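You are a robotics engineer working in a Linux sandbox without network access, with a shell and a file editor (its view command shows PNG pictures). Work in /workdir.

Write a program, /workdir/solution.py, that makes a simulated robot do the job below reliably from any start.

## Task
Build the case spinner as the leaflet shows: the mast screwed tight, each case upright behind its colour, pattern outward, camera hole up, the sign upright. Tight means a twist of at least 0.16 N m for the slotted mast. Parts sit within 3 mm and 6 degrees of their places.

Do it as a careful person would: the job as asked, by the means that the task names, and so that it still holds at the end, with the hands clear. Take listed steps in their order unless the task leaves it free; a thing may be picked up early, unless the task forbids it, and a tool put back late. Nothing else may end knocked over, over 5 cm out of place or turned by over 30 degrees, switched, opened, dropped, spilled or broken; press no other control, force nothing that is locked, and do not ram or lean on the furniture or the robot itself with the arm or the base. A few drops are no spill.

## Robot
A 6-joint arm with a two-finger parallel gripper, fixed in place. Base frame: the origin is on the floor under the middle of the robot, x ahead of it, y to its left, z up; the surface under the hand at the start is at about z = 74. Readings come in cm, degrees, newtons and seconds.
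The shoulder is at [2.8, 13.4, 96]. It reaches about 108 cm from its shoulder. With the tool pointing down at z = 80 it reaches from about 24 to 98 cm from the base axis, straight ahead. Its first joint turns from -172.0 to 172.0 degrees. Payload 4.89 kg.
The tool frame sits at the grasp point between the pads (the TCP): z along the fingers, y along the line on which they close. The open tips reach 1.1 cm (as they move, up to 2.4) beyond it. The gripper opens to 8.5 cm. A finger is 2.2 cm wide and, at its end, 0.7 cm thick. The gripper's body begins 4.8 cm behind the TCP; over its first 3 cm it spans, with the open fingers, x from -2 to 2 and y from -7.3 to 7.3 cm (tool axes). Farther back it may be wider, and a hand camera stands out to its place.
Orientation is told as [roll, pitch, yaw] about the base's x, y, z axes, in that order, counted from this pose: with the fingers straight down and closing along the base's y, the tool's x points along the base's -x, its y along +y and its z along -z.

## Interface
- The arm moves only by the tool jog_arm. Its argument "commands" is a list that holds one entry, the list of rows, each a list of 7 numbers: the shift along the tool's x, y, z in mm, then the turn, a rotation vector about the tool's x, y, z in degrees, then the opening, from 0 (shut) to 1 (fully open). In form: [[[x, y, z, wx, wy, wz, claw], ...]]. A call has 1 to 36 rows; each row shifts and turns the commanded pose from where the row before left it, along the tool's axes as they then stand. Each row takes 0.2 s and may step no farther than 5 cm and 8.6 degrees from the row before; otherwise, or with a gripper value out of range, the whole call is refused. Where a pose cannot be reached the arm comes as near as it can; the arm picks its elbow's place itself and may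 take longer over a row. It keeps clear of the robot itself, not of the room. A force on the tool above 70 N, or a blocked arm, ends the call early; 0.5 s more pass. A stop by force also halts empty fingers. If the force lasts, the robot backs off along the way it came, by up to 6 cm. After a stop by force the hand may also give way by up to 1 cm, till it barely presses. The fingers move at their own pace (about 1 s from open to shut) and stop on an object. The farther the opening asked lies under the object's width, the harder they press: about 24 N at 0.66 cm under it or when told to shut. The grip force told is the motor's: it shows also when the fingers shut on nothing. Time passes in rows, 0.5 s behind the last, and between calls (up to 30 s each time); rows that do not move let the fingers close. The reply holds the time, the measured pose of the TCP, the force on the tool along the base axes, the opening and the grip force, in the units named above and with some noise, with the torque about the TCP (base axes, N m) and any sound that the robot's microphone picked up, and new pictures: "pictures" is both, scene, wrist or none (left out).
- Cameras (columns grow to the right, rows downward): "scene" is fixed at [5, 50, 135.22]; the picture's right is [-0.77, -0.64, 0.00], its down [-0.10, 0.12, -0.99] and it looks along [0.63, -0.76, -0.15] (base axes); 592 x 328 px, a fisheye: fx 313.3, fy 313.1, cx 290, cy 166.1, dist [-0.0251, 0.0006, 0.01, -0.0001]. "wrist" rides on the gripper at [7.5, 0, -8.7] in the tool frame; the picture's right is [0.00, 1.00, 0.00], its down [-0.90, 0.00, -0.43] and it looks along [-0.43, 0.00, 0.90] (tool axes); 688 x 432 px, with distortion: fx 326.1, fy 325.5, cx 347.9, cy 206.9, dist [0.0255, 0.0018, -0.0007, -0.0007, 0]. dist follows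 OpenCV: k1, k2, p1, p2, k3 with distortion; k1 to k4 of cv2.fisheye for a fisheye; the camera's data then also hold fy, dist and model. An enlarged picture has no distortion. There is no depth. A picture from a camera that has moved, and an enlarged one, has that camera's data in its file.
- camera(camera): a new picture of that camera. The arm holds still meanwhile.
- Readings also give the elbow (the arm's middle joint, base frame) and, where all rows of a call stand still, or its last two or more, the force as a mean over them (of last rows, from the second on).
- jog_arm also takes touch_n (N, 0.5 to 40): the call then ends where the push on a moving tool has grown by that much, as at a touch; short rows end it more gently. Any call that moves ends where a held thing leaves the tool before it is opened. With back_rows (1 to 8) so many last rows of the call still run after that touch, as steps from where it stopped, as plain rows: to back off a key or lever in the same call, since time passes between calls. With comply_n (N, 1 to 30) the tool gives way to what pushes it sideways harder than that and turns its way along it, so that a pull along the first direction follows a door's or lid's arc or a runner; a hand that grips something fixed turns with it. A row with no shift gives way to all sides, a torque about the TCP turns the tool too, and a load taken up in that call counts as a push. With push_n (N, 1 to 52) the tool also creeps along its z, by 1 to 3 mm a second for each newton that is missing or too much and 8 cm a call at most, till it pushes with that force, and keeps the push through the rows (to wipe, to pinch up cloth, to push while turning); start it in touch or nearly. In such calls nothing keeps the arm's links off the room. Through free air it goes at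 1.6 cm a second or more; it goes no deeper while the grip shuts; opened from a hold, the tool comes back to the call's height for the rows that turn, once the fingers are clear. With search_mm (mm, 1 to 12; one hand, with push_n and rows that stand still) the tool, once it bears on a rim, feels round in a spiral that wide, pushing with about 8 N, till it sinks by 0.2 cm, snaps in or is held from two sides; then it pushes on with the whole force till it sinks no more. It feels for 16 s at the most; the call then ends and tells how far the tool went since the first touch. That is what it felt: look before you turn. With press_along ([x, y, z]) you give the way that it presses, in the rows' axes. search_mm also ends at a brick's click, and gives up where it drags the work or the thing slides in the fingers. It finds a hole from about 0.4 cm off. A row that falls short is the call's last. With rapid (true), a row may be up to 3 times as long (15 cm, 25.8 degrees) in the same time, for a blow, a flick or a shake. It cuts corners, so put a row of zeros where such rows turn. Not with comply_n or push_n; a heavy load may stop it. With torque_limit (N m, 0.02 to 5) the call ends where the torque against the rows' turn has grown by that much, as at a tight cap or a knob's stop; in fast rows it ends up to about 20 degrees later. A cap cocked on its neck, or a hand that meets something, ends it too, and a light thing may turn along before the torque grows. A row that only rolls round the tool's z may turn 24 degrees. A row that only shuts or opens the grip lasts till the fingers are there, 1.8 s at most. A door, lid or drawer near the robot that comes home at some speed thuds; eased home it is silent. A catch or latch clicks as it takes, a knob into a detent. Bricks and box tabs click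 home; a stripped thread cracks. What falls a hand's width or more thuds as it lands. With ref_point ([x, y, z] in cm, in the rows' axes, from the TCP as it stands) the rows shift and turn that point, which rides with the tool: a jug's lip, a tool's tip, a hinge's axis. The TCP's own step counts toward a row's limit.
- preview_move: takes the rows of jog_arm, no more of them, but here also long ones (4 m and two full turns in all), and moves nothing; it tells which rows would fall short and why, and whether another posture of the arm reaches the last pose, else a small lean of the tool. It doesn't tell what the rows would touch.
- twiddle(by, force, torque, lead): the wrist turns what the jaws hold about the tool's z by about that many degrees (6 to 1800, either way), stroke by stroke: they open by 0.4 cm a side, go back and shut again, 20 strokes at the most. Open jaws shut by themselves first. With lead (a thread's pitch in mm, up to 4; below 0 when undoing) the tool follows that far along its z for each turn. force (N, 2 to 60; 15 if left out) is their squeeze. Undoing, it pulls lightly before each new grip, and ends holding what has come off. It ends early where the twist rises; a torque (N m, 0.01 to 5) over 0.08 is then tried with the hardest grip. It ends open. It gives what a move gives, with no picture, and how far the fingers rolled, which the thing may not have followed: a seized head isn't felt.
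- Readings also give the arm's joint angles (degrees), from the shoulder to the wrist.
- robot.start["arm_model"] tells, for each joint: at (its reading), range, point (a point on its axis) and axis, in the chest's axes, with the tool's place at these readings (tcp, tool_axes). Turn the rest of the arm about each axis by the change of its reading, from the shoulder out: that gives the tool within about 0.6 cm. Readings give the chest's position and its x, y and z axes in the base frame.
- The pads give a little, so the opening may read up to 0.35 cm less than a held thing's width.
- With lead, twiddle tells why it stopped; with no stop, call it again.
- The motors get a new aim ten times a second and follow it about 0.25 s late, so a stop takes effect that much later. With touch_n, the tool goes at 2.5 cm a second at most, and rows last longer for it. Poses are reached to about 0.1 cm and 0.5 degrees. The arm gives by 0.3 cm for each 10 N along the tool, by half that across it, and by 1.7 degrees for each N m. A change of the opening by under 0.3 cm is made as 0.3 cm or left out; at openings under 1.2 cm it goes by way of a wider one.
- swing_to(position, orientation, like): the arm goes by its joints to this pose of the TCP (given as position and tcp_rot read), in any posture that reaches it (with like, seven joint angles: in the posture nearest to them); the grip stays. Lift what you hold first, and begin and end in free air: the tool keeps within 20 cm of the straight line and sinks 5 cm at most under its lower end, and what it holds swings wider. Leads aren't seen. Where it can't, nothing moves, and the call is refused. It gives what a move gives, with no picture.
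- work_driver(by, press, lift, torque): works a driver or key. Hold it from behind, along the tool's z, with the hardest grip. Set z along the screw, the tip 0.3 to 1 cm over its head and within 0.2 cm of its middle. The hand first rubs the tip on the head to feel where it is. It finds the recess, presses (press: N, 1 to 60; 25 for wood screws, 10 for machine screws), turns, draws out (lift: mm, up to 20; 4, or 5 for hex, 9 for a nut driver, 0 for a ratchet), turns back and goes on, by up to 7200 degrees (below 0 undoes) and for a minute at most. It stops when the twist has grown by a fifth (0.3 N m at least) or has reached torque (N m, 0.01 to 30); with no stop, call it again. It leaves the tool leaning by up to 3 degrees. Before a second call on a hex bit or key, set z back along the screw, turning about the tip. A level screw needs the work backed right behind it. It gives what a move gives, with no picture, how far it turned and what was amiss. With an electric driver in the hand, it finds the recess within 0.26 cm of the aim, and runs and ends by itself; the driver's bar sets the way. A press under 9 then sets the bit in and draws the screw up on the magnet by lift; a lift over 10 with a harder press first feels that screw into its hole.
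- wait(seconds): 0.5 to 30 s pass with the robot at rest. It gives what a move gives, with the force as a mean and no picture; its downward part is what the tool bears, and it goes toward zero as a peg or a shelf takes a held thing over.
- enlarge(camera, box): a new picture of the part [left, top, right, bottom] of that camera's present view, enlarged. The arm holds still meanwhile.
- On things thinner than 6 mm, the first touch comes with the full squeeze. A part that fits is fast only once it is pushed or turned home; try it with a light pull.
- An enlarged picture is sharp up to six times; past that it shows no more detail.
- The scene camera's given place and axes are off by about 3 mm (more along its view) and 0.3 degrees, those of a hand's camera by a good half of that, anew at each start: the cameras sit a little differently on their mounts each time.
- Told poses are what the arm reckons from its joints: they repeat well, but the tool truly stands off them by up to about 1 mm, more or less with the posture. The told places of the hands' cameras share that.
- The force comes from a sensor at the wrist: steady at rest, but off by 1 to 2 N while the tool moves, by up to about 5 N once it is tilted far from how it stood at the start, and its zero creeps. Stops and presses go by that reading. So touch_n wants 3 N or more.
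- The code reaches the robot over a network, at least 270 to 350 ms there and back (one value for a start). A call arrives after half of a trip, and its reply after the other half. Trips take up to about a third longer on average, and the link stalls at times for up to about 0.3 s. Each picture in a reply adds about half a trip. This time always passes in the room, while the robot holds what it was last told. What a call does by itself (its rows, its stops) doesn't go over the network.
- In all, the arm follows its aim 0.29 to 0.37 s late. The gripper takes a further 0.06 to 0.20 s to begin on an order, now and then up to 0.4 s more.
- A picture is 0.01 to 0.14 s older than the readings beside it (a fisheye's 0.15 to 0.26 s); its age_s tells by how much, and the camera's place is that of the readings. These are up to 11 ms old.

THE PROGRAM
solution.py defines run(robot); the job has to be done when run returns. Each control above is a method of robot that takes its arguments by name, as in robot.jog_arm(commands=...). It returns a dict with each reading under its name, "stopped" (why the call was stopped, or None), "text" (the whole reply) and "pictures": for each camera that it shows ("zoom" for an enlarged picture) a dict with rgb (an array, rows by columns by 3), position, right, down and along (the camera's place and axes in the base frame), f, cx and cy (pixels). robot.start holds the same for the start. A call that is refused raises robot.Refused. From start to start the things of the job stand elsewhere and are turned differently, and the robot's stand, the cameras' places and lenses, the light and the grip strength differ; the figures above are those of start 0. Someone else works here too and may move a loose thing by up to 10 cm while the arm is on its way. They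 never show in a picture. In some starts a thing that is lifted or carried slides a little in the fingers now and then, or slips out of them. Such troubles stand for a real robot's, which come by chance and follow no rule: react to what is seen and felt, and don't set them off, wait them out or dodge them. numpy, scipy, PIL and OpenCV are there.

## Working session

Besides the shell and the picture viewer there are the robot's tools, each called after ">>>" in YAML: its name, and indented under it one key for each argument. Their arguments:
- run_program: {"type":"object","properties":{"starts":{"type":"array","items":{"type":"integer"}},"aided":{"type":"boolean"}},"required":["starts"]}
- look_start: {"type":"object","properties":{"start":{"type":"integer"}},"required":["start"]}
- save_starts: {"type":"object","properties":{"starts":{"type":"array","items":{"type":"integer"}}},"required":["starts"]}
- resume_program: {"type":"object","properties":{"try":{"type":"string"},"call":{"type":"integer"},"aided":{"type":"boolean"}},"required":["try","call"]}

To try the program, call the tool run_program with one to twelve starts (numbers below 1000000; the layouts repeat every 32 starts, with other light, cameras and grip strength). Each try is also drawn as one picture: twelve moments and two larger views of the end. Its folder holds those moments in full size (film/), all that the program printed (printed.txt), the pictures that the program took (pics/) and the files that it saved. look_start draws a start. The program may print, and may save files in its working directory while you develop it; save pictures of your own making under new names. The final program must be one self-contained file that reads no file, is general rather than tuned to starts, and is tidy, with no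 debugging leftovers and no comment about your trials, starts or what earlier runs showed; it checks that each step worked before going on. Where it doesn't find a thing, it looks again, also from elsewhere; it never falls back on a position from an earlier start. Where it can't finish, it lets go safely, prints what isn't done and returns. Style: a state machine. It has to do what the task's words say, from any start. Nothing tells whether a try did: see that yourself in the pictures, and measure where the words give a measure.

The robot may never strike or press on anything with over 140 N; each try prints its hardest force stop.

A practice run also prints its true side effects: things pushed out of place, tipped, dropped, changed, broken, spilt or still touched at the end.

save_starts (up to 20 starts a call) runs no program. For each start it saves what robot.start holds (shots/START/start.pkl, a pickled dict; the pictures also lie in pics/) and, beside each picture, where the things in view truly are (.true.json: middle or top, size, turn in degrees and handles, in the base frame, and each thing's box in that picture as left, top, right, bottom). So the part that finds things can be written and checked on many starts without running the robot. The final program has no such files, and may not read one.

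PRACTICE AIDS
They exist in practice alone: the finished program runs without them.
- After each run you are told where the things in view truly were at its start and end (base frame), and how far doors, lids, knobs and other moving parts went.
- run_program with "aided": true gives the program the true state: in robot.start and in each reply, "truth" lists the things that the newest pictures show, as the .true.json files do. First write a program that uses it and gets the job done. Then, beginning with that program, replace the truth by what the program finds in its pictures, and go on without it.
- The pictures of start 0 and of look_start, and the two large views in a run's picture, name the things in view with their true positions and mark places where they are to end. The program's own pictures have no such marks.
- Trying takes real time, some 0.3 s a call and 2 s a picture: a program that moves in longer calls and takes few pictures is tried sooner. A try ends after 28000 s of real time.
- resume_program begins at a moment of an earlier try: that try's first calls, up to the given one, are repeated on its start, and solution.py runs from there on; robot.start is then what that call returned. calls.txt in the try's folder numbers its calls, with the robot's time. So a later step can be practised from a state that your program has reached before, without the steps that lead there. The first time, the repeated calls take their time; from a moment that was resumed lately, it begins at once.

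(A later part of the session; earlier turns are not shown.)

```bash
cd /workdir; ls; wc -l src/*; ls tmp | head -100; cat src/40_sight.py
```

```text
build.py
dev
devbuild.sh
pics
runs
shots
solution.py
src
start0
tmp
   143 src/10_geometry.py
   182 src/20_parts.py
   194 src/30_hand.py
   402 src/40_sight.py
   195 src/50_world.py
   431 src/60_plan.py
   594 src/70_job.py
  2141 total
a.png
b.png
b2.pkl
c.png
col.pkl
col.py
common.py
d.png
e.py
e1.py
e2.py
e3.py
e4.py
e5.py
e6.py
e7.py
e8.py
ed.py
ends.py
g.py
g1.py
g2.py
g3.py
h1.pkl
hold2.pkl
k.py
lg.sh
m0.png
m1.png
marks.py
mast3.pkl
meas.py
mk.py
mont.py
o1.txt
o2.txt
o27.txt
o28.txt
o7.txt
o8.txt
p1.py
p2.py
p3.py
q.py
q1.py
q2.py
q3.py
q4.py
q5.py
q6.py
q7.py
rv.py
s0.py
s1.py
sheet.py
sheet2.py
solution_031.py
src_013
src_014
src_015
src_017
src_027
src_028
src_031
st.py
strip.py
strips.pkl
sub.py
t1.py
t2.py
t3.py
t4.py
t5.py
t6.py
t7.py
t8.py
t9.py
tab.py
tab2.py
top.py
u1.py
u2.py
u3.py
u4.py
u5.py
u6.py
u7.py
u8.py
u9.py
v1.py
v2.py
w1.py
w2.py
w3.py
w4.py
w5.py
wc.pkl
wo.pkl
z.py
z2.py


# --------------------------------------------------------------------------
# Seeing
# --------------------------------------------------------------------------

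# Hue range, and the chroma at which a pixel begins to count, both taken against the mat's colour.
HUES = {'blue': (80, 135, 0.2), 'green': (-168, -120, 0.17), 'orange': (-70, -16, 0.5), 'pink': (-5, 35, 0.26),
        'purple': (2, 56, 0.2), 'wood': (-58, -25, 0.22), 'yellow': (-85, -51, 0.33)}


def log_colours(rgb):
    """Red and blue against green, and the brightness, as logarithms."""
    levels = np.log(rgb + 4.0)
    return levels[..., 0] - levels[..., 1], levels[..., 2] - levels[..., 1], levels.max(-1)


def sample(image, pixels):
    pixels = pixels.astype(np.float32)
    return cv2.remap(image, pixels[..., 0], pixels[..., 1], cv2.INTER_LINEAR, borderMode=cv2.BORDER_CONSTANT)


def told_place(picture):
    axes = np.array([picture['right'], picture['down'], picture['along']]).T
    return pose(Rotation.from_matrix(axes).as_matrix(), picture['position'])


class Camera:
    """The hand camera: its told place on the tool, how far it truly sits off that, and the mat's colour in it."""

    def __init__(self, picture, tool):
        self.mount = inverse(tool) @ told_place(picture)
        self.error = np.eye(4)
        self.tint = None

    def learn_tint(self, view):
        """Takes the commonest dull colour on the table in front of the robot for the mat's."""
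        spots = np.mgrid[45:95, -30:50, TABLE_TOP:TABLE_TOP + 1].reshape(3, -1).T
        pixels = view.project(spots)
        red, blue, _ = log_colours(sample(view.rgb, pixels[None, view.shows(pixels)])[0])
        counts, reds, blues = np.histogram2d(red, blue, 30, [(-0.3, 0.1), (-0.3, 0.2)])
        i, j = np.unravel_index(cv2.blur(counts, (3, 3)).argmax(), counts.shape)
        alike = np.hypot(red - reds[i:i + 2].mean(), blue - blues[j:j + 2].mean()) < 0.04
        self.tint = np.median(red[alike]), np.median(blue[alike])

    def learn_mount(self, views):
        """Parts the told place on the tool from the steady offset between the arm's and the camera's readings."""
        terms = np.vstack([np.hstack([view.reading[:3, :3], np.eye(3)]) for view in views])
        offsets = np.hstack([(view.told - view.reading)[:3, 3] for view in views])
        turns = Rotation.from_matrix([view.reading[:3, :3].T @ view.told[:3, :3] for view in views])
        self.mount = pose(turns.mean().as_matrix(), np.linalg.lstsq(terms, offsets, rcond=None)[0][:3])


class View:
    """One picture of the hand camera."""

    def __init__(self, picture, camera, reading, width):
        self.camera, self.reading, self.told = camera, reading, told_place(picture)
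        self.rgb = cv2.GaussianBlur(picture['rgb'].astype(np.float32), (0, 0), 0.6)
        self.focal = np.array([picture['f'], picture.get('fy', picture['f'])])
        self.centre = np.array([picture['cx'], picture['cy']])
        self.bulge = picture.get('dist', np.zeros(4))[:4]
        self.maps = {}
        clear = np.zeros(self.rgb.shape[:2], np.uint8)
        clear[2:int(0.955 * len(clear)), 2:-2] = 1
        fingers = hand_balls(round(min(FULL_OPENING, width), 1))
        fingers = fingers[(fingers[:, 2] > -9) & (fingers[:, 0] < 3)]
        centres = carry(self.tool, fingers[:, :3])
        depths = carry(inverse(self.eye), centres)[:, 2]
        for pixel, depth, radius in zip(self.project(centres), depths, fingers[:, 3]):
            if depth > 2:
                cv2.circle(clear, tuple(map(int, pixel)), int(self.focal[0] * (radius + 0.27) / depth), 0, -1)
        self.clear = clear

    @property
    def eye(self):
        return self.told @ self.camera.error

    @property
    def tool(self):
        return self.told @ inverse(self.camera.mount)

    def project(self, points):
        local = carry(inverse(self.eye), points)
        flat = np.clip(local[..., :2] / np.maximum(local[..., 2:], 1e-3), -4, 4)
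        x, y = flat[..., 0], flat[..., 1]
        k1, k2, p1, p2 = self.bulge
        square = x * x + y * y
        gain = 1 + square * (k1 + k2 * square) + 2 * (p1 * y + p2 * x)
        return np.stack([x * gain + p2 * square, y * gain + p1 * square], -1) * self.focal + self.centre

    def shows(self, pixels):
        """Which pixels lie in the picture and are not covered by the fingers."""
        height, width = self.clear.shape
        return self.clear[np.clip(pixels[..., 1], 0, height - 1).astype(int),
                          np.clip(pixels[..., 0], 0, width - 1).astype(int)] > 0

    def paint(self, name):
        """How much each pixel looks like a paint, from 0 to 1."""
        if not self.maps:
            red, blue, light = log_colours(cv2.GaussianBlur(self.rgb, (0, 0), 0.6))
            red, blue = red - self.camera.tint[0], blue - self.camera.tint[1]
            chroma = np.hypot(red, blue)
            on_mat = light[(chroma < 0.03) & (self.clear > 0)]
            light = light - (np.percentile(on_mat, 60) if len(on_mat) > 2000 else np.percentile(light, 55))
            self.maps = {'hue': np.degrees(np.arctan2(blue, red)), 'chroma': chroma, 'light': light,
                         'grey': 0.77 * red + 0.64 * blue, 'warm': 0.64 * red - 0.77 * blue}
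        if name not in self.maps:
            self.maps[name] = self.likeness(name, *(self.maps[key] for key in ('hue', 'chroma', 'light', 'grey', 'warm')))
        return self.maps[name]

    @staticmethod
    def likeness(name, hue, chroma, light, grey, warm):
        if name in HUES:
            low, high, least = HUES[name]
            return ramp(hue, low - 4, low + 4) * ramp(-hue, -high - 4, -high + 4) * ramp(chroma, least, least + 0.15)
        dull = ramp(-chroma, -0.32, -0.22)
        if name == 'mat':
            return ramp(-chroma, -0.08, -0.04) * ramp(light, -1.2, -0.8)
        if name == 'white':
            return dull * ramp(light, -0.05, 0.25) * np.maximum(ramp(chroma, 0.03, 0.07), ramp(light, 0.25, 0.35))
        if name == 'paper':
            return dull * ramp(chroma, 0.05, 0.09) * ramp(light, -1.1, -0.8)
        if name == 'gleam':
            return dull * ramp(grey, 0.02, 0.08)
        if name == 'metal':
            return dull * np.maximum(ramp(np.abs(light), 0.12, 0.35), ramp(chroma, 0.03, 0.07))
        neutral = ramp(grey, 0.04, 0.09) * ramp(-np.abs(warm), -0.14, -0.07) * ramp(-light, -0.2, 0.05)
        return dull * np.maximum(neutral, ramp(-light, 0.9, 1.3))


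def first_hits(things, eye, rays):
    """For each ray: how far it goes, and the paint that it meets."""
    depths, paints = np.full(len(rays), np.inf), np.full(len(rays), None)

    def passing(centre, radius, directions):
        return centre @ centre - np.maximum(directions @ centre, 0) ** 2 < radius ** 2

    for thing in things:
        if not passing(thing.middle - eye, thing.kind.radius, rays).any():
            continue
        local_eye, local_rays = carry(inverse(thing.pose), eye), rays @ thing.pose[:3, :3]
        for solid in thing.kind.looks(thing.pose):
            near = np.flatnonzero(passing(solid.centre - local_eye, solid.radius, local_rays))
            if len(near):
                entries = solid.entry(local_eye, local_rays[near])
                is_first = entries < depths[near]
                depths[near[is_first]], paints[near[is_first]] = entries[is_first], solid.paint
    return depths, paints


def outline(thing, view, others):
    """Points on the visible outlines of a thing's painted solids, with outward normals in the picture and paints."""
    eye = view.eye
    points, tangents, paints = [], [], []
    for solid in thing.kind.looks(thing.pose):
        corners = carry(thing.pose, solid.points)
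        if solid.paint is None or ((corners - eye[:3, 3]) @ eye[:3, 2]).min() < 2:
            continue
        local = carry(inverse(eye), corners)
        flat = local[:, :2] / local[:, 2:] * view.focal
        loop = cv2.convexHull(flat.astype(np.float32), returnPoints=False)[:, 0]
        after = np.roll(loop, -1)
        lengths = np.linalg.norm(flat[after] - flat[loop], axis=1)
        ends = np.cumsum(lengths)
        marks = np.arange(1.0, ends[-1], max(3.0, ends[-1] / 110))
        side = np.searchsorted(ends, marks)
        steps = (corners[after] - corners[loop])[side]
        points.append(corners[after][side] - steps * ((ends[side] - marks) / lengths[side])[:, None])
        tangents.append(unit(steps))
        paints += [solid.paint] * len(marks)
    if not paints:
        return np.zeros((0, 3)), np.zeros((0, 2)), np.array([], object)
    points, tangents, paints = np.vstack(points), np.vstack(tangents), np.array(paints, object)
    pixels = view.project(points)
    along = unit(view.project(points + 0.02 * tangents) - pixels)
    normals = np.stack([along[:, 1], -along[:, 0]], -1)
    keep = view.shows(pixels + 3 * normals) & view.shows(pixels - 3 * normals)
    points, tangents, normals, paints = points[keep], tangents[keep], normals[keep], paints[keep]
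    reach = np.linalg.norm(points - eye[:3, 3], axis=1)
    rays = (points - eye[:3, 3]) / reach[:, None]
    outward = unit(np.cross(tangents, rays)) / view.focal[0]
    depths, met = first_hits([thing, *others], eye[:3, 3], unit(np.vstack([rays + k * outward for k in (-1.0, 0.3, 2.5)])))
    (inner, _, outer), (inner_paint, near_paint, outer_paint) = np.split(depths, 3), np.split(met, 3)
    keep = ((inner_paint == paints) & (inner > reach - 2 * thing.kind.radius)
            & (near_paint != paints) & (outer_paint != paints) & (outer > reach - 0.5))
    return points[keep], normals[keep], paints[keep]


def find_edges(view, pixels, normals, paints, radius):
    """Along each normal: the offset of the likeliest border of the paint, and how clear it is from 0 to 1."""
    offsets = np.arange(-radius - 3, radius + 4)
    lines = pixels[:, None] + offsets[None, :, None] * normals[:, None]
    aside = normals[:, None, ::-1] * (1, -1)
    colours = sum(sample(view.rgb, lines + step * aside) for step in (-1, 0, 1)) / 3
    likeness = np.zeros(lines.shape[:2])
    for paint in set(paints):
        likeness[paints == paint] = sample(view.paint(paint), lines[paints == paint])
    colours[paints == 'gleam'] = 100 + 60 * likeness[paints == 'gleam', :, None]
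    slope = np.linalg.norm(colours[:, 4:-2] - colours[:, 2:-4], axis=-1)
    contrast = slope / (colours[:, 3:-3].mean(-1) + 25)
    inside = np.maximum(likeness[:, 1:-5], likeness[:, 2:-4])
    outside = np.minimum(likeness[:, 5:-1], likeness[:, 6:])
    border = np.where((paints == 'metal')[:, None], 0.25 + 0.5 * inside, (0.2 + 0.8 * inside) * (1 - 0.9 * outside))
    clarity = ramp(contrast, 0.03, 0.16) * border
    clarity[:, 1:-1] *= (slope[:, 1:-1] >= slope[:, :-2]) & (slope[:, 1:-1] >= slope[:, 2:])
    clarity[:, [0, -1]] = 0
    clarity *= view.shows(lines[:, 3:-3])
    appeal = clarity * np.sqrt(np.minimum(contrast, 0.6)) * np.exp(-0.7 * (offsets[3:-3] / radius) ** 2)
    rows, best = np.arange(len(pixels)), np.clip(appeal.argmax(1), 1, 2 * radius - 1)
    before, peak, after = (slope[rows, best + step] for step in (-1, 0, 1))
    return best - radius + np.clip(0.5 * (after - before) / (2 * peak - before - after + 1e-6), -0.5, 0.5), clarity[rows, best]


class Match:
    """The outline of a thing in one view, paired with the edges found near it."""

    def __init__(self, thing, view, others, reach):
        self.thing, self.view = thing, view
        points, self.normals, paints = outline(thing, view, others)
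        self.points = carry(inverse(thing.pose), points)
        self.scale = view.focal[0] / max(5.0, math.dist(thing.middle, view.eye[:3, 3]))
        self.play = 0.17 * self.scale * (paints == 'gleam')     # a gleam's width varies
        self.radius = int(np.clip(reach * self.scale, 3, 30) + self.play.max(initial=0))
        self.edges, self.clarity = view.project(points), np.zeros(len(points))
        if len(points):
            offsets, self.clarity = find_edges(view, self.edges, self.normals, paints, self.radius)
            self.edges = self.edges + offsets[:, None] * self.normals

    def misses(self):
        return ((self.edges - self.view.project(carry(self.thing.pose, self.points))) * self.normals).sum(1)

    def hits(self):
        return ramp(self.clarity, 0.12, 0.35) * ramp(self.play - np.abs(self.misses()), -1.4 - 0.05 * self.scale, -0.7)

    def equations(self, slack):
        """Weighted misses, and how they change as the thing and as the camera is shifted and turned."""
        eye, points, misses = self.view.eye, carry(self.thing.pose, self.points), self.misses()
        local = carry(inverse(eye), points)
        pull = np.c_[self.normals, -(self.normals * local[:, :2]).sum(1) / local[:, 2]] * self.view.focal[0] / local[:, 2:]
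        in_room = pull @ eye[:3, :3].T
        by_thing = np.c_[in_room, np.radians(np.cross(points - self.thing.middle, in_room))]
        by_camera = -np.c_[pull, np.radians(np.cross(local, pull))]
        leeway = max(0.8, slack * self.radius) + 2 * self.play
        weights = np.sqrt(self.clarity * min(1.0, 40 / len(points))) / (1 + (misses / leeway) ** 2) / (1 + self.play)
        return misses * weights, by_thing * weights[:, None], by_camera * weights[:, None]


def stiffness_of(thing, spread, frame):
    """How firmly a thing's middle is tied to its pose, if that may be off by a spread of shifts and turns in a frame."""
    frame = shift(*thing.middle) if frame is None else frame
    into_frame = np.kron(np.eye(2), frame[:3, :3].T)
    into_frame[:3, 3:] = frame[:3, :3].T @ np.radians(np.cross(np.eye(3), frame[:3, 3] - thing.middle)).T
    stiffness = into_frame.T @ np.diag(1 / np.square(spread)) @ into_frame
    if thing.kind.period == 0:
        stiffness[3:, 3:] += 1e4 * np.outer(thing.pose[:3, 2], thing.pose[:3, 2])
    return stiffness


def adjust(things, views, others, spread, frame=None, reaches=(1.2, 0.6, 0.3, 0.15), camera=None):
    """Moves things, and a camera if one is given, until their outlines lie on the edges in the views."""
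    stiffness = [stiffness_of(thing, spread, frame) for thing in things]
    if camera:
        stiffness.append(np.diag(1 / np.square([0.2, 0.2, 0.4, 0.25, 0.25, 0.25])))
    prior = block_diag(*stiffness)
    moved, matches = np.zeros(len(prior)), []
    for reach in reaches:
        matches = [Match(thing, view, [other for other in others if other is not thing], reach)
                   for thing in things for view in views]
        matches = [match for match in matches if len(match.points) >= 4]
        for slack in (1.0, 0.5, 0.25):
            normal, right = prior.copy(), -prior @ moved
            for match in matches:
                misses, by_thing, by_camera = match.equations(slack)
                terms, first = np.zeros((len(misses), len(prior))), 6 * things.index(match.thing)
                terms[:, first:first + 6] = by_thing
                if camera:
                    terms[:, -6:] = by_camera
                normal += terms.T @ terms
                right += terms.T @ misses
            step = np.linalg.solve(normal, right)
            moved += step
            for thing, six in zip(things, step.reshape(-1, 6)):
                thing.pose = shift(*thing.middle) @ screw(six) @ shift(*-thing.middle) @ thing.pose
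            if camera:
                camera.error = camera.error @ screw(step[-6:])
    return matches


class Fit:
    """A thing fitted to views, and how well they bear it out: as a whole, and with its four sides counting alike."""

    def __init__(self, thing, views, others, spread, **options):
        self.thing = Thing(thing.kind, thing.pose)
        matches = adjust([self.thing], views, [other for other in others if other is not thing], spread, **options)
        self.pose = self.thing.pose
        hits = np.hstack([[], *(match.hits() for match in matches)])
        sides = np.hstack([[], *(np.arctan2(*match.normals.T) for match in matches)])
        sides = np.round(sides / (math.pi / 2)) % 4
        self.count = len(hits)
        self.support = hits.sum() / (self.count + 8)
        self.is_refuted = self.count > 30 and self.support < 0.25
        self.all_round = np.mean([(hits[sides == side].sum() + 1) / ((sides == side).sum() + 2) for side in range(4)])


class Hull:
    """How well the views agree that a paint fills the space over an area of the table."""
    PITCH = 0.5

    def __init__(self, views, low, high, floor, screens):
        self.views, self.layers = views, {}
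        self.open = [view.clear.astype(np.float32) for view in views]
        for (view, mask), thing in itertools.product(zip(views, self.open), screens):
            for solid in thing.kind.solids:
                corners = carry(thing.pose, solid.points)
                if carry(inverse(view.eye), corners)[:, 2].min() > 2:
                    cv2.fillConvexPoly(mask, cv2.convexHull(view.project(corners).round().astype(np.int32)), 0)
        x, y = np.mgrid[low[0]:high[0]:self.PITCH, low[1]:high[1]:self.PITCH]
        self.ground = np.stack([x, y, floor(x, y)], -1)

    def layer(self, paint, height):
        key = paint, round(height, 1)
        if key not in self.layers:
            total, count = 0.0, 0.0
            for view, mask in zip(self.views, self.open):
                pixels = view.project(self.ground + height * UP)
                shown = sample(mask, pixels)
                total, count = total + shown * sample(view.paint(paint), pixels), count + shown
            self.layers[key] = ((total / np.maximum(count, 1)) ** 2).astype(np.float32)
        return self.layers[key]

    def scores(self, kind, placed):
        """For each spot: how well the part, placed over it like this, fills the hull and ends where that ends."""
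        painted = [solid for solid in kind.looks(placed) if solid.paint]
        heights = carry(placed, np.vstack([solid.points for solid in painted]))[:, 2]
        low, high = heights.min(), heights.max()
        levels = [high - 0.1] if high - low < 1.3 else np.linspace(low + 0.4, high - 0.15, min(5, 2 + int((high - low) / 3)))
        size = math.ceil((kind.radius + 1.5) / self.PITCH)
        x, y = np.mgrid[-size:size + 1, -size:size + 1] * self.PITCH
        total, count = 0.0, 0
        for level in levels:
            spots = carry(inverse(placed), np.stack([x, y, 0 * x + level], -1))
            paints = np.full(x.shape, None)
            for solid in painted:
                paints[(spots @ solid.planes[:, :3].T + solid.planes[:, 3]).max(-1) < 0.18] = solid.paint
            for paint in set(paints.flat) - {None}:
                inside = (paints == paint).astype(np.uint8)
                rim = cv2.dilate(inside, np.ones((7, 7), np.uint8)) - cv2.dilate(inside, np.ones((3, 3), np.uint8))
                weight = 0.3 if paint == 'metal' else 1.0
                template = weight * (inside / inside.sum() - 0.8 * rim / rim.sum())
                total = total + cv2.filter2D(self.layer(paint, level), -1, template, borderType=cv2.BORDER_CONSTANT)
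                count += weight
        return total / count

    def guesses(self, kind, attitude, most):
        """The likeliest poses of a part that rests with a given attitude."""
        found = []
        for yaw in np.arange(0, max(kind.period, 1) if attitude[2, 2] == 1 else 360, min(15.0, 90 / kind.radius)):
            scores = self.scores(kind, turn(z=yaw) @ attitude)
            is_peak = (scores >= cv2.dilate(scores, np.ones((9, 9), np.uint8))) & (scores > 0.15)
            found += [(score, yaw, spot) for score, spot in zip(scores[is_peak], self.ground[is_peak])]
        kept = []
        for score, yaw, spot in sorted(found, key=lambda guess: -guess[0]):
            if len(kept) < most and not any(abs(wrap(yaw - y)) < 50 and math.dist(spot, s) < 3.5 for y, s in kept):
                kept.append((yaw, spot))
        return [shift(*spot) @ turn(z=yaw) @ attitude for yaw, spot in kept]


def cover(thing, points, views):
    """How much of a thing's paint the views show at some of its points."""
    pixels = [(view, view.project(carry(thing.pose, points))) for view in views]
    paints = [sample(view.paint(thing.kind.solids[0].paint), at[None])[0][view.shows(at)] for view, at in pixels]
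    return np.hstack([1.0, *paints]).mean()


def mark_clarity(part, views):
    """How plainly the views show a flat part's mark: it lacks the part's paint, and differs from the face round it."""
    kind, odd, count = part.kind, 0.0, 1.0
    around = np.mgrid[-0.75:0.75:11j, 0:0:1j, 1.45:1.88:6j].reshape(3, -1).T * kind.half + kind.mark[0] * (0, 1, 0)
    for view in views:
        pixels = (view.project(carry(part.pose, points)) for points in (kind.mark, around))
        mark, face = (np.log(sample(view.rgb, at[None])[0][view.shows(at)] + 10) for at in pixels)
        if len(face) > 10:
            facing = abs(unit(part.middle - view.eye[:3, 3]) @ part.pose[:3, 1])
            odd += facing * ramp(np.linalg.norm(mark - np.median(face, 0), axis=1), 0.2, 0.5).sum()
            count += facing * len(mark)
    return odd / count - cover(part, kind.mark, views)


def slot_heading(view, top):
    """The direction of the slot across the mast's top: along it the brightness changes least."""
    along, across = np.mgrid[-1:1:81j, -0.9:0.9:91j]
    spots, light = np.stack([along, across, 0 * along], -1), np.log(view.rgb.mean(-1) + 10)
    headings = np.arange(0, 180, 0.25)
    profiles = [sample(light, view.project(carry(top @ turn(z=angle), spots))).mean(0) for angle in headings]
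    strengths = np.square(np.diff(profiles)).sum(1)
    best = headings[strengths.argmax()]
    offsets = wrap(2 * (headings - best)) / 2
    weights = np.maximum(strengths - 0.7 * strengths.max(), 0) * (np.abs(offsets) < 20)
    if strengths.max() < 3 * np.median(strengths):
        raise Trouble("the mast's slot cannot be made out")
    return best + weights @ offsets / weights.sum()
```

```bash
cd /workdir; cat src/50_world.py
```

```text
# --------------------------------------------------------------------------
# What is known of the table
# --------------------------------------------------------------------------

# How far a pose may be off, in shift and turn:
GUESSED = (1.5, 1.5, 0.6, 5.0, 5.0, 15.0)
LEVEL = (1.0, 1.0, 0.02, 0.1, 0.1, 10.0)        # standing flat on what is under it
IN_A_RACK = (1.0, 1.0, 0.02, 4.0, 0.1, 10.0)    # along its own axes
PROPPED = (0.4, 0.3, 0.02, 2.0, 0.1, 1.0)       # on edge between the fingers, along its own axes
SEATED = (0.3, 0.3, 0.5, 3.0, 3.0, 3.0)
BUILT_IN = (0.15, 0.15, 0.02, 0.2, 0.2, 1.5)
ON_THE_POST = (0.3, 0.3, 0.02, 0.1, 0.1, 10.0)
AT_HAND = (0.3, 0.3, 0.03, 0.2, 0.2, 1.5)       # just seen from near by
GRIPPED = (0.15, 0.06, 0.04, 1.5, 0.5, 1.0)     # along the tool's axes
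PINCHED = (0.3, 0.06, 0.3, 1.5, 1.0, 1.0)       # the same, for a part that was taken up as it had fallen
SLID = (0.8, 0.06, 0.8, 1.0, 8.0, 1.0)
WELL_SEEN = 0.5


class World:
    """The things that were found, and the means to find them."""

    def __init__(self, things=()):
        self.things = list(things)

    def every(self, kind):
        return [thing for thing in self.things if thing.kind is kind and not thing.is_lost]

    def the(self, kind):
        if not self.every(kind):
            raise Trouble(f'the {kind.name} is not in sight')
        return self.every(kind)[0]

    def loose(self, kind):
        return [thing for thing in self.every(kind) if thing.base is None]

    def missing(self):
        return [kind for kind, count in NEEDED.items() if len(self.every(kind)) < count]

    def move(self, thing, where):
        """Gives a thing a new pose; what is built in on it goes along."""
        for rider in self.things:
            if rider.base is thing:
                self.move(rider, where @ inverse(thing.pose) @ rider.pose)
        thing.pose = where

    def floor(self, x, y, below=math.inf):
        """The height of what a thing would rest on, of the flat things that begin below some height."""
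        height = np.full(np.shape(x), TABLE_TOP)
        for kind, top in ((MAT, MAT_THICKNESS), (FOOT, FOOT_TOP), (DISC, DISC_PLATE)):
            for thing in [thing for thing in self.every(kind) if thing.pose[2, 3] < below]:
                local = carry(inverse(thing.pose), np.stack([x, y, 0 * x + thing.pose[2, 3]], -1))
                local[..., 2] = kind.solids[0].centre[2]
                height = np.where(kind.solids[0].distance(local) < 0, np.maximum(height, thing.pose[2, 3] + top), height)
        return height

    def grounded(self, thing, spared):
        """The same thing as it would lie flat on what is under it."""
        flat = thing.levelled(thing.middle)
        lowest = carry(flat.pose, flat.kind.corners)[:, 2].min()
        under = World([other for other in self.things if other is not spared])
        return Thing(thing.kind, shift(z=under.floor(*flat.middle[:2], lowest + 0.6) - lowest) @ flat.pose)

    def rack_for(self, thing):
        """The rack that an upright case or sign must be standing in, unless that is known already."""
        place, racks = carry(thing.pose, UP) - UP, self.every(thing.kind.rack)
        if (thing.kind.rack is None or thing.rest != 'upright' or place[2] > TABLE_TOP + 2
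                or len(racks) == sum(kind.rack is thing.kind.rack for kind in NEEDED)
                or any(math.dist(rack.pose[:3, 3], place) < 4 for rack in racks)):
            return []
        return [Thing(thing.kind.rack, shift(*place) @ turn(z=heading(thing.pose[:3, 0])))]

    def fit(self, thing, views, spread, spared=None, **options):
        others = [other for other in self.things if not other.is_lost and other is not spared and other.kind is not MAT]
        return Fit(thing, views, others + self.rack_for(thing), spread, **options)

    def follow(self, thing, views, spread, least=WELL_SEEN, **options):
        """Brings the pose of a thing that is well seen up to date; tells whether the views show it near where it was."""
        fit = self.fit(thing, views, spread, **options)
        if fit.support >= WELL_SEEN:
            self.move(thing, fit.pose)
        return fit.support >= least

    def follow_along(self, thing, view, span):
        """Finds a flat part that stands on edge up to a span along its own line; tells whether it is seen."""
        fits = [self.fit(Thing(thing.kind, thing.pose @ shift(x)), [view], PROPPED, thing, frame=thing.pose, reaches=(0.8, 0.4, 0.2, 0.1))
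                for x in np.arange(-span, span + 0.1, 0.5)]
        best = max(fits, key=lambda fit: fit.support + fit.all_round)
        thing.pose = thing.pose @ shift((inverse(thing.pose) @ best.pose)[0, 3])
        return best.support > WELL_SEEN - 0.1

    def follow_spinner(self, views):
        """Brings the foot, with all that is built on it, and the disc's turn up to date; tells whether they are still there."""
        foot = self.the(FOOT)
        top = next((disc for disc in self.every(DISC) if disc.base), foot)
        holders = [Solid(carry(inverse(top.pose) @ holder.pose, solid.points), solid.paint)
                   for holder in self.every(HOLDER) if holder.base for solid in HOLDER.solids]
        whole = Kind('spinner', top.kind.solids + holders, top.kind.period)
        fit = self.fit(Thing(whole, top.pose), views, ON_THE_POST, top, reaches=(0.8, 0.4, 0.2, 0.12))
        if fit.support < WELL_SEEN + 0.15:
            hull = Hull(views, top.middle - 14, top.middle + 14, lambda x, y: 0 * x + top.pose[2, 3], [])
            fits = [self.fit(Thing(whole, guess), views, ON_THE_POST, top) for guess in hull.guesses(top.kind, top.kind.rests['upright'], 2)]
            fit = max([fit] + [other for other in fits if other.support > fit.support + 0.1], key=lambda fit: fit.support)
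        if fit.support >= WELL_SEEN:
            self.move(foot, shift(*(fit.pose - top.pose)[:2, 3]) @ foot.pose)
            self.move(top, top.pose @ turn(z=heading((inverse(top.pose) @ fit.pose)[:3, 0])))
        return not fit.is_refuted

    def settle(self, thing, views, spared=None, **options):
        """Fits a guess to views; one that all but rests flat on what is under it is taken to do so."""
        spared = spared or thing
        fit = self.fit(thing, views, GUESSED, spared, **options)
        flat = self.grounded(fit.thing, spared)
        distance, angle = math.dist(flat.middle, fit.thing.middle), gap(flat.pose, fit.pose)[1]
        if angle > 25 or distance > (2.2 if flat.is_on_edge else 1.2) or (flat.is_on_edge and flat.footing[2, 3] > TABLE_TOP + 1):
            return fit
        if flat.is_on_edge:
            level = self.fit(flat, views, IN_A_RACK, spared, frame=flat.footing, reaches=(1.2, 0.8, 0.4, 0.2))
        else:
            level = self.fit(flat, views, LEVEL, spared, reaches=(0.8, 0.4, 0.2))
        leeway = 0.25 if thing.kind is MAST or (distance < 0.35 and angle < 4) else 0.13
        return level if level.support > fit.support - leeway else fit

    def recognise(self, thing, views):
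        """Fits a thing anew; a holder or a flat part looks much the same when it is turned over, so it is tried each way round."""
        guesses = thing.flips() if thing.kind is HOLDER or thing.kind.rack else [thing]
        fits = [self.settle(guess, views, thing) for guess in guesses]
        return max(fits, key=lambda fit: fit.support + (mark_clarity(fit.thing, views) if thing.kind.rack else 0.0))

    def is_taken(self, thing):
        """Tells whether another part is known to be in this one's place."""
        body = carry(thing.pose, thing.kind.body)
        return any((other.distance(body) < 0.05).mean() > (0.12 if other.kind is thing.kind else 0.45)
                   for kind in NEEDED for other in self.every(kind) if math.dist(other.middle, thing.middle) < 20)

    def search(self, kind, views, low, high, least=WELL_SEEN):
        """Adds the things of a kind that are missing and that the views show over an area, short of the leaflet."""
        wanted = NEEDED.get(kind, 1) - len(self.every(kind))
        screens = [thing for thing in self.things if thing.kind not in (MAT, FOOT, DISC) and not thing.is_lost]
        hull = Hull(views, low, high, self.floor, screens)
        fits, leaflet = [], min((mat.middle[0] + 17 for mat in self.every(MAT)), default=math.inf)
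        for rank, attitude in enumerate([*kind.rests.values(), *kind.props[:None if wanted == 1 else 6]]):
            guesses = [Thing(kind, guess) for guess in hull.guesses(kind, attitude, 3 + (1 if rank else 3) * wanted)]
            fits += [self.settle(guess, views, reaches=(1.5, 0.8, 0.4, 0.2)) for guess in guesses]
            fits = [fit for fit in fits if fit.thing.middle[0] < leaflet and (kind is not SIGN or cover(fit.thing, kind.body, views) > 0.3)]
            if wanted == 1 and any(fit.support > 0.8 and not self.is_taken(fit.thing) for fit in fits):
                break
        for _ in range(wanted):
            fits = [fit for fit in fits if fit.support > least - 0.15 and not self.is_taken(fit.thing)]
            fits = [self.settle(fit.thing, views, reaches=(0.5, 0.2)) for fit in fits]
            best = max(fits, key=lambda fit: fit.support, default=None)
            if best is None or best.support < least:
                break
            fits.remove(best)
            self.add(self.recognise(best.thing, views).thing)

    def add(self, thing):
        lost = [other for other in self.things if other.kind is thing.kind and other.is_lost]
        if lost:
            self.things.remove(min(lost, key=lambda other: math.dist(other.middle, thing.middle)))
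        self.things += [thing] + self.rack_for(thing)

    def search_table(self, kinds, views, least=WELL_SEEN):
        """Searches the mat and the table round it; twice, since a part that is found explains what it hides."""
        middle = self.the(MAT).middle[:2]
        for kind in kinds * 2:
            if kind in self.missing():
                self.search(kind, views, middle - (27, 56), middle + (16.5, 56), least)

    def find_peg(self, views):
        """Adds the peg that the mast stands on or has fallen from; that one shows as a speck of wood near it."""
        for mast in self.every(MAST):
            if mast.rest == 'upright':
                self.things.append(Thing(MAST_PEG, mast.pose))
                continue
            x, y = np.mgrid[-9:9:0.1, -9:9:0.1] + mast.middle[:2, None, None]
            tops = np.stack([x, y, self.floor(x, y) + 0.9], -1)
            wood = np.mean([sample(view.paint('wood'), view.project(tops)) for view in views], axis=0)
            specks = cv2.blur(wood, (3, 3)) - 2 * cv2.blur(wood, (25, 25))
            for case in [thing for thing in self.things if thing.kind.rack]:
                specks *= case.distance(tops) > 2
            if specks.max() > 0.12:
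                self.things.append(Thing(MAST_PEG, shift(*tops.reshape(-1, 3)[specks.argmax()] - 0.9 * UP)))

    def is_gone(self, thing, views):
        """Tells whether views should show a thing plainly and do not."""
        views = [view for view in views if math.dist(thing.middle, view.eye[:3, 3]) < 50
                 and view.shows(view.project(carry(thing.pose, thing.kind.corners))).mean() > 0.8]
        return self.fit(thing, views, SEATED, reaches=(0.5, 0.25)).is_refuted

    def check_loose_things(self, views):
        for thing in [thing for kind in NEEDED if kind is not FOOT for thing in self.loose(kind)]:
            thing.is_lost = self.is_gone(thing, views)
```

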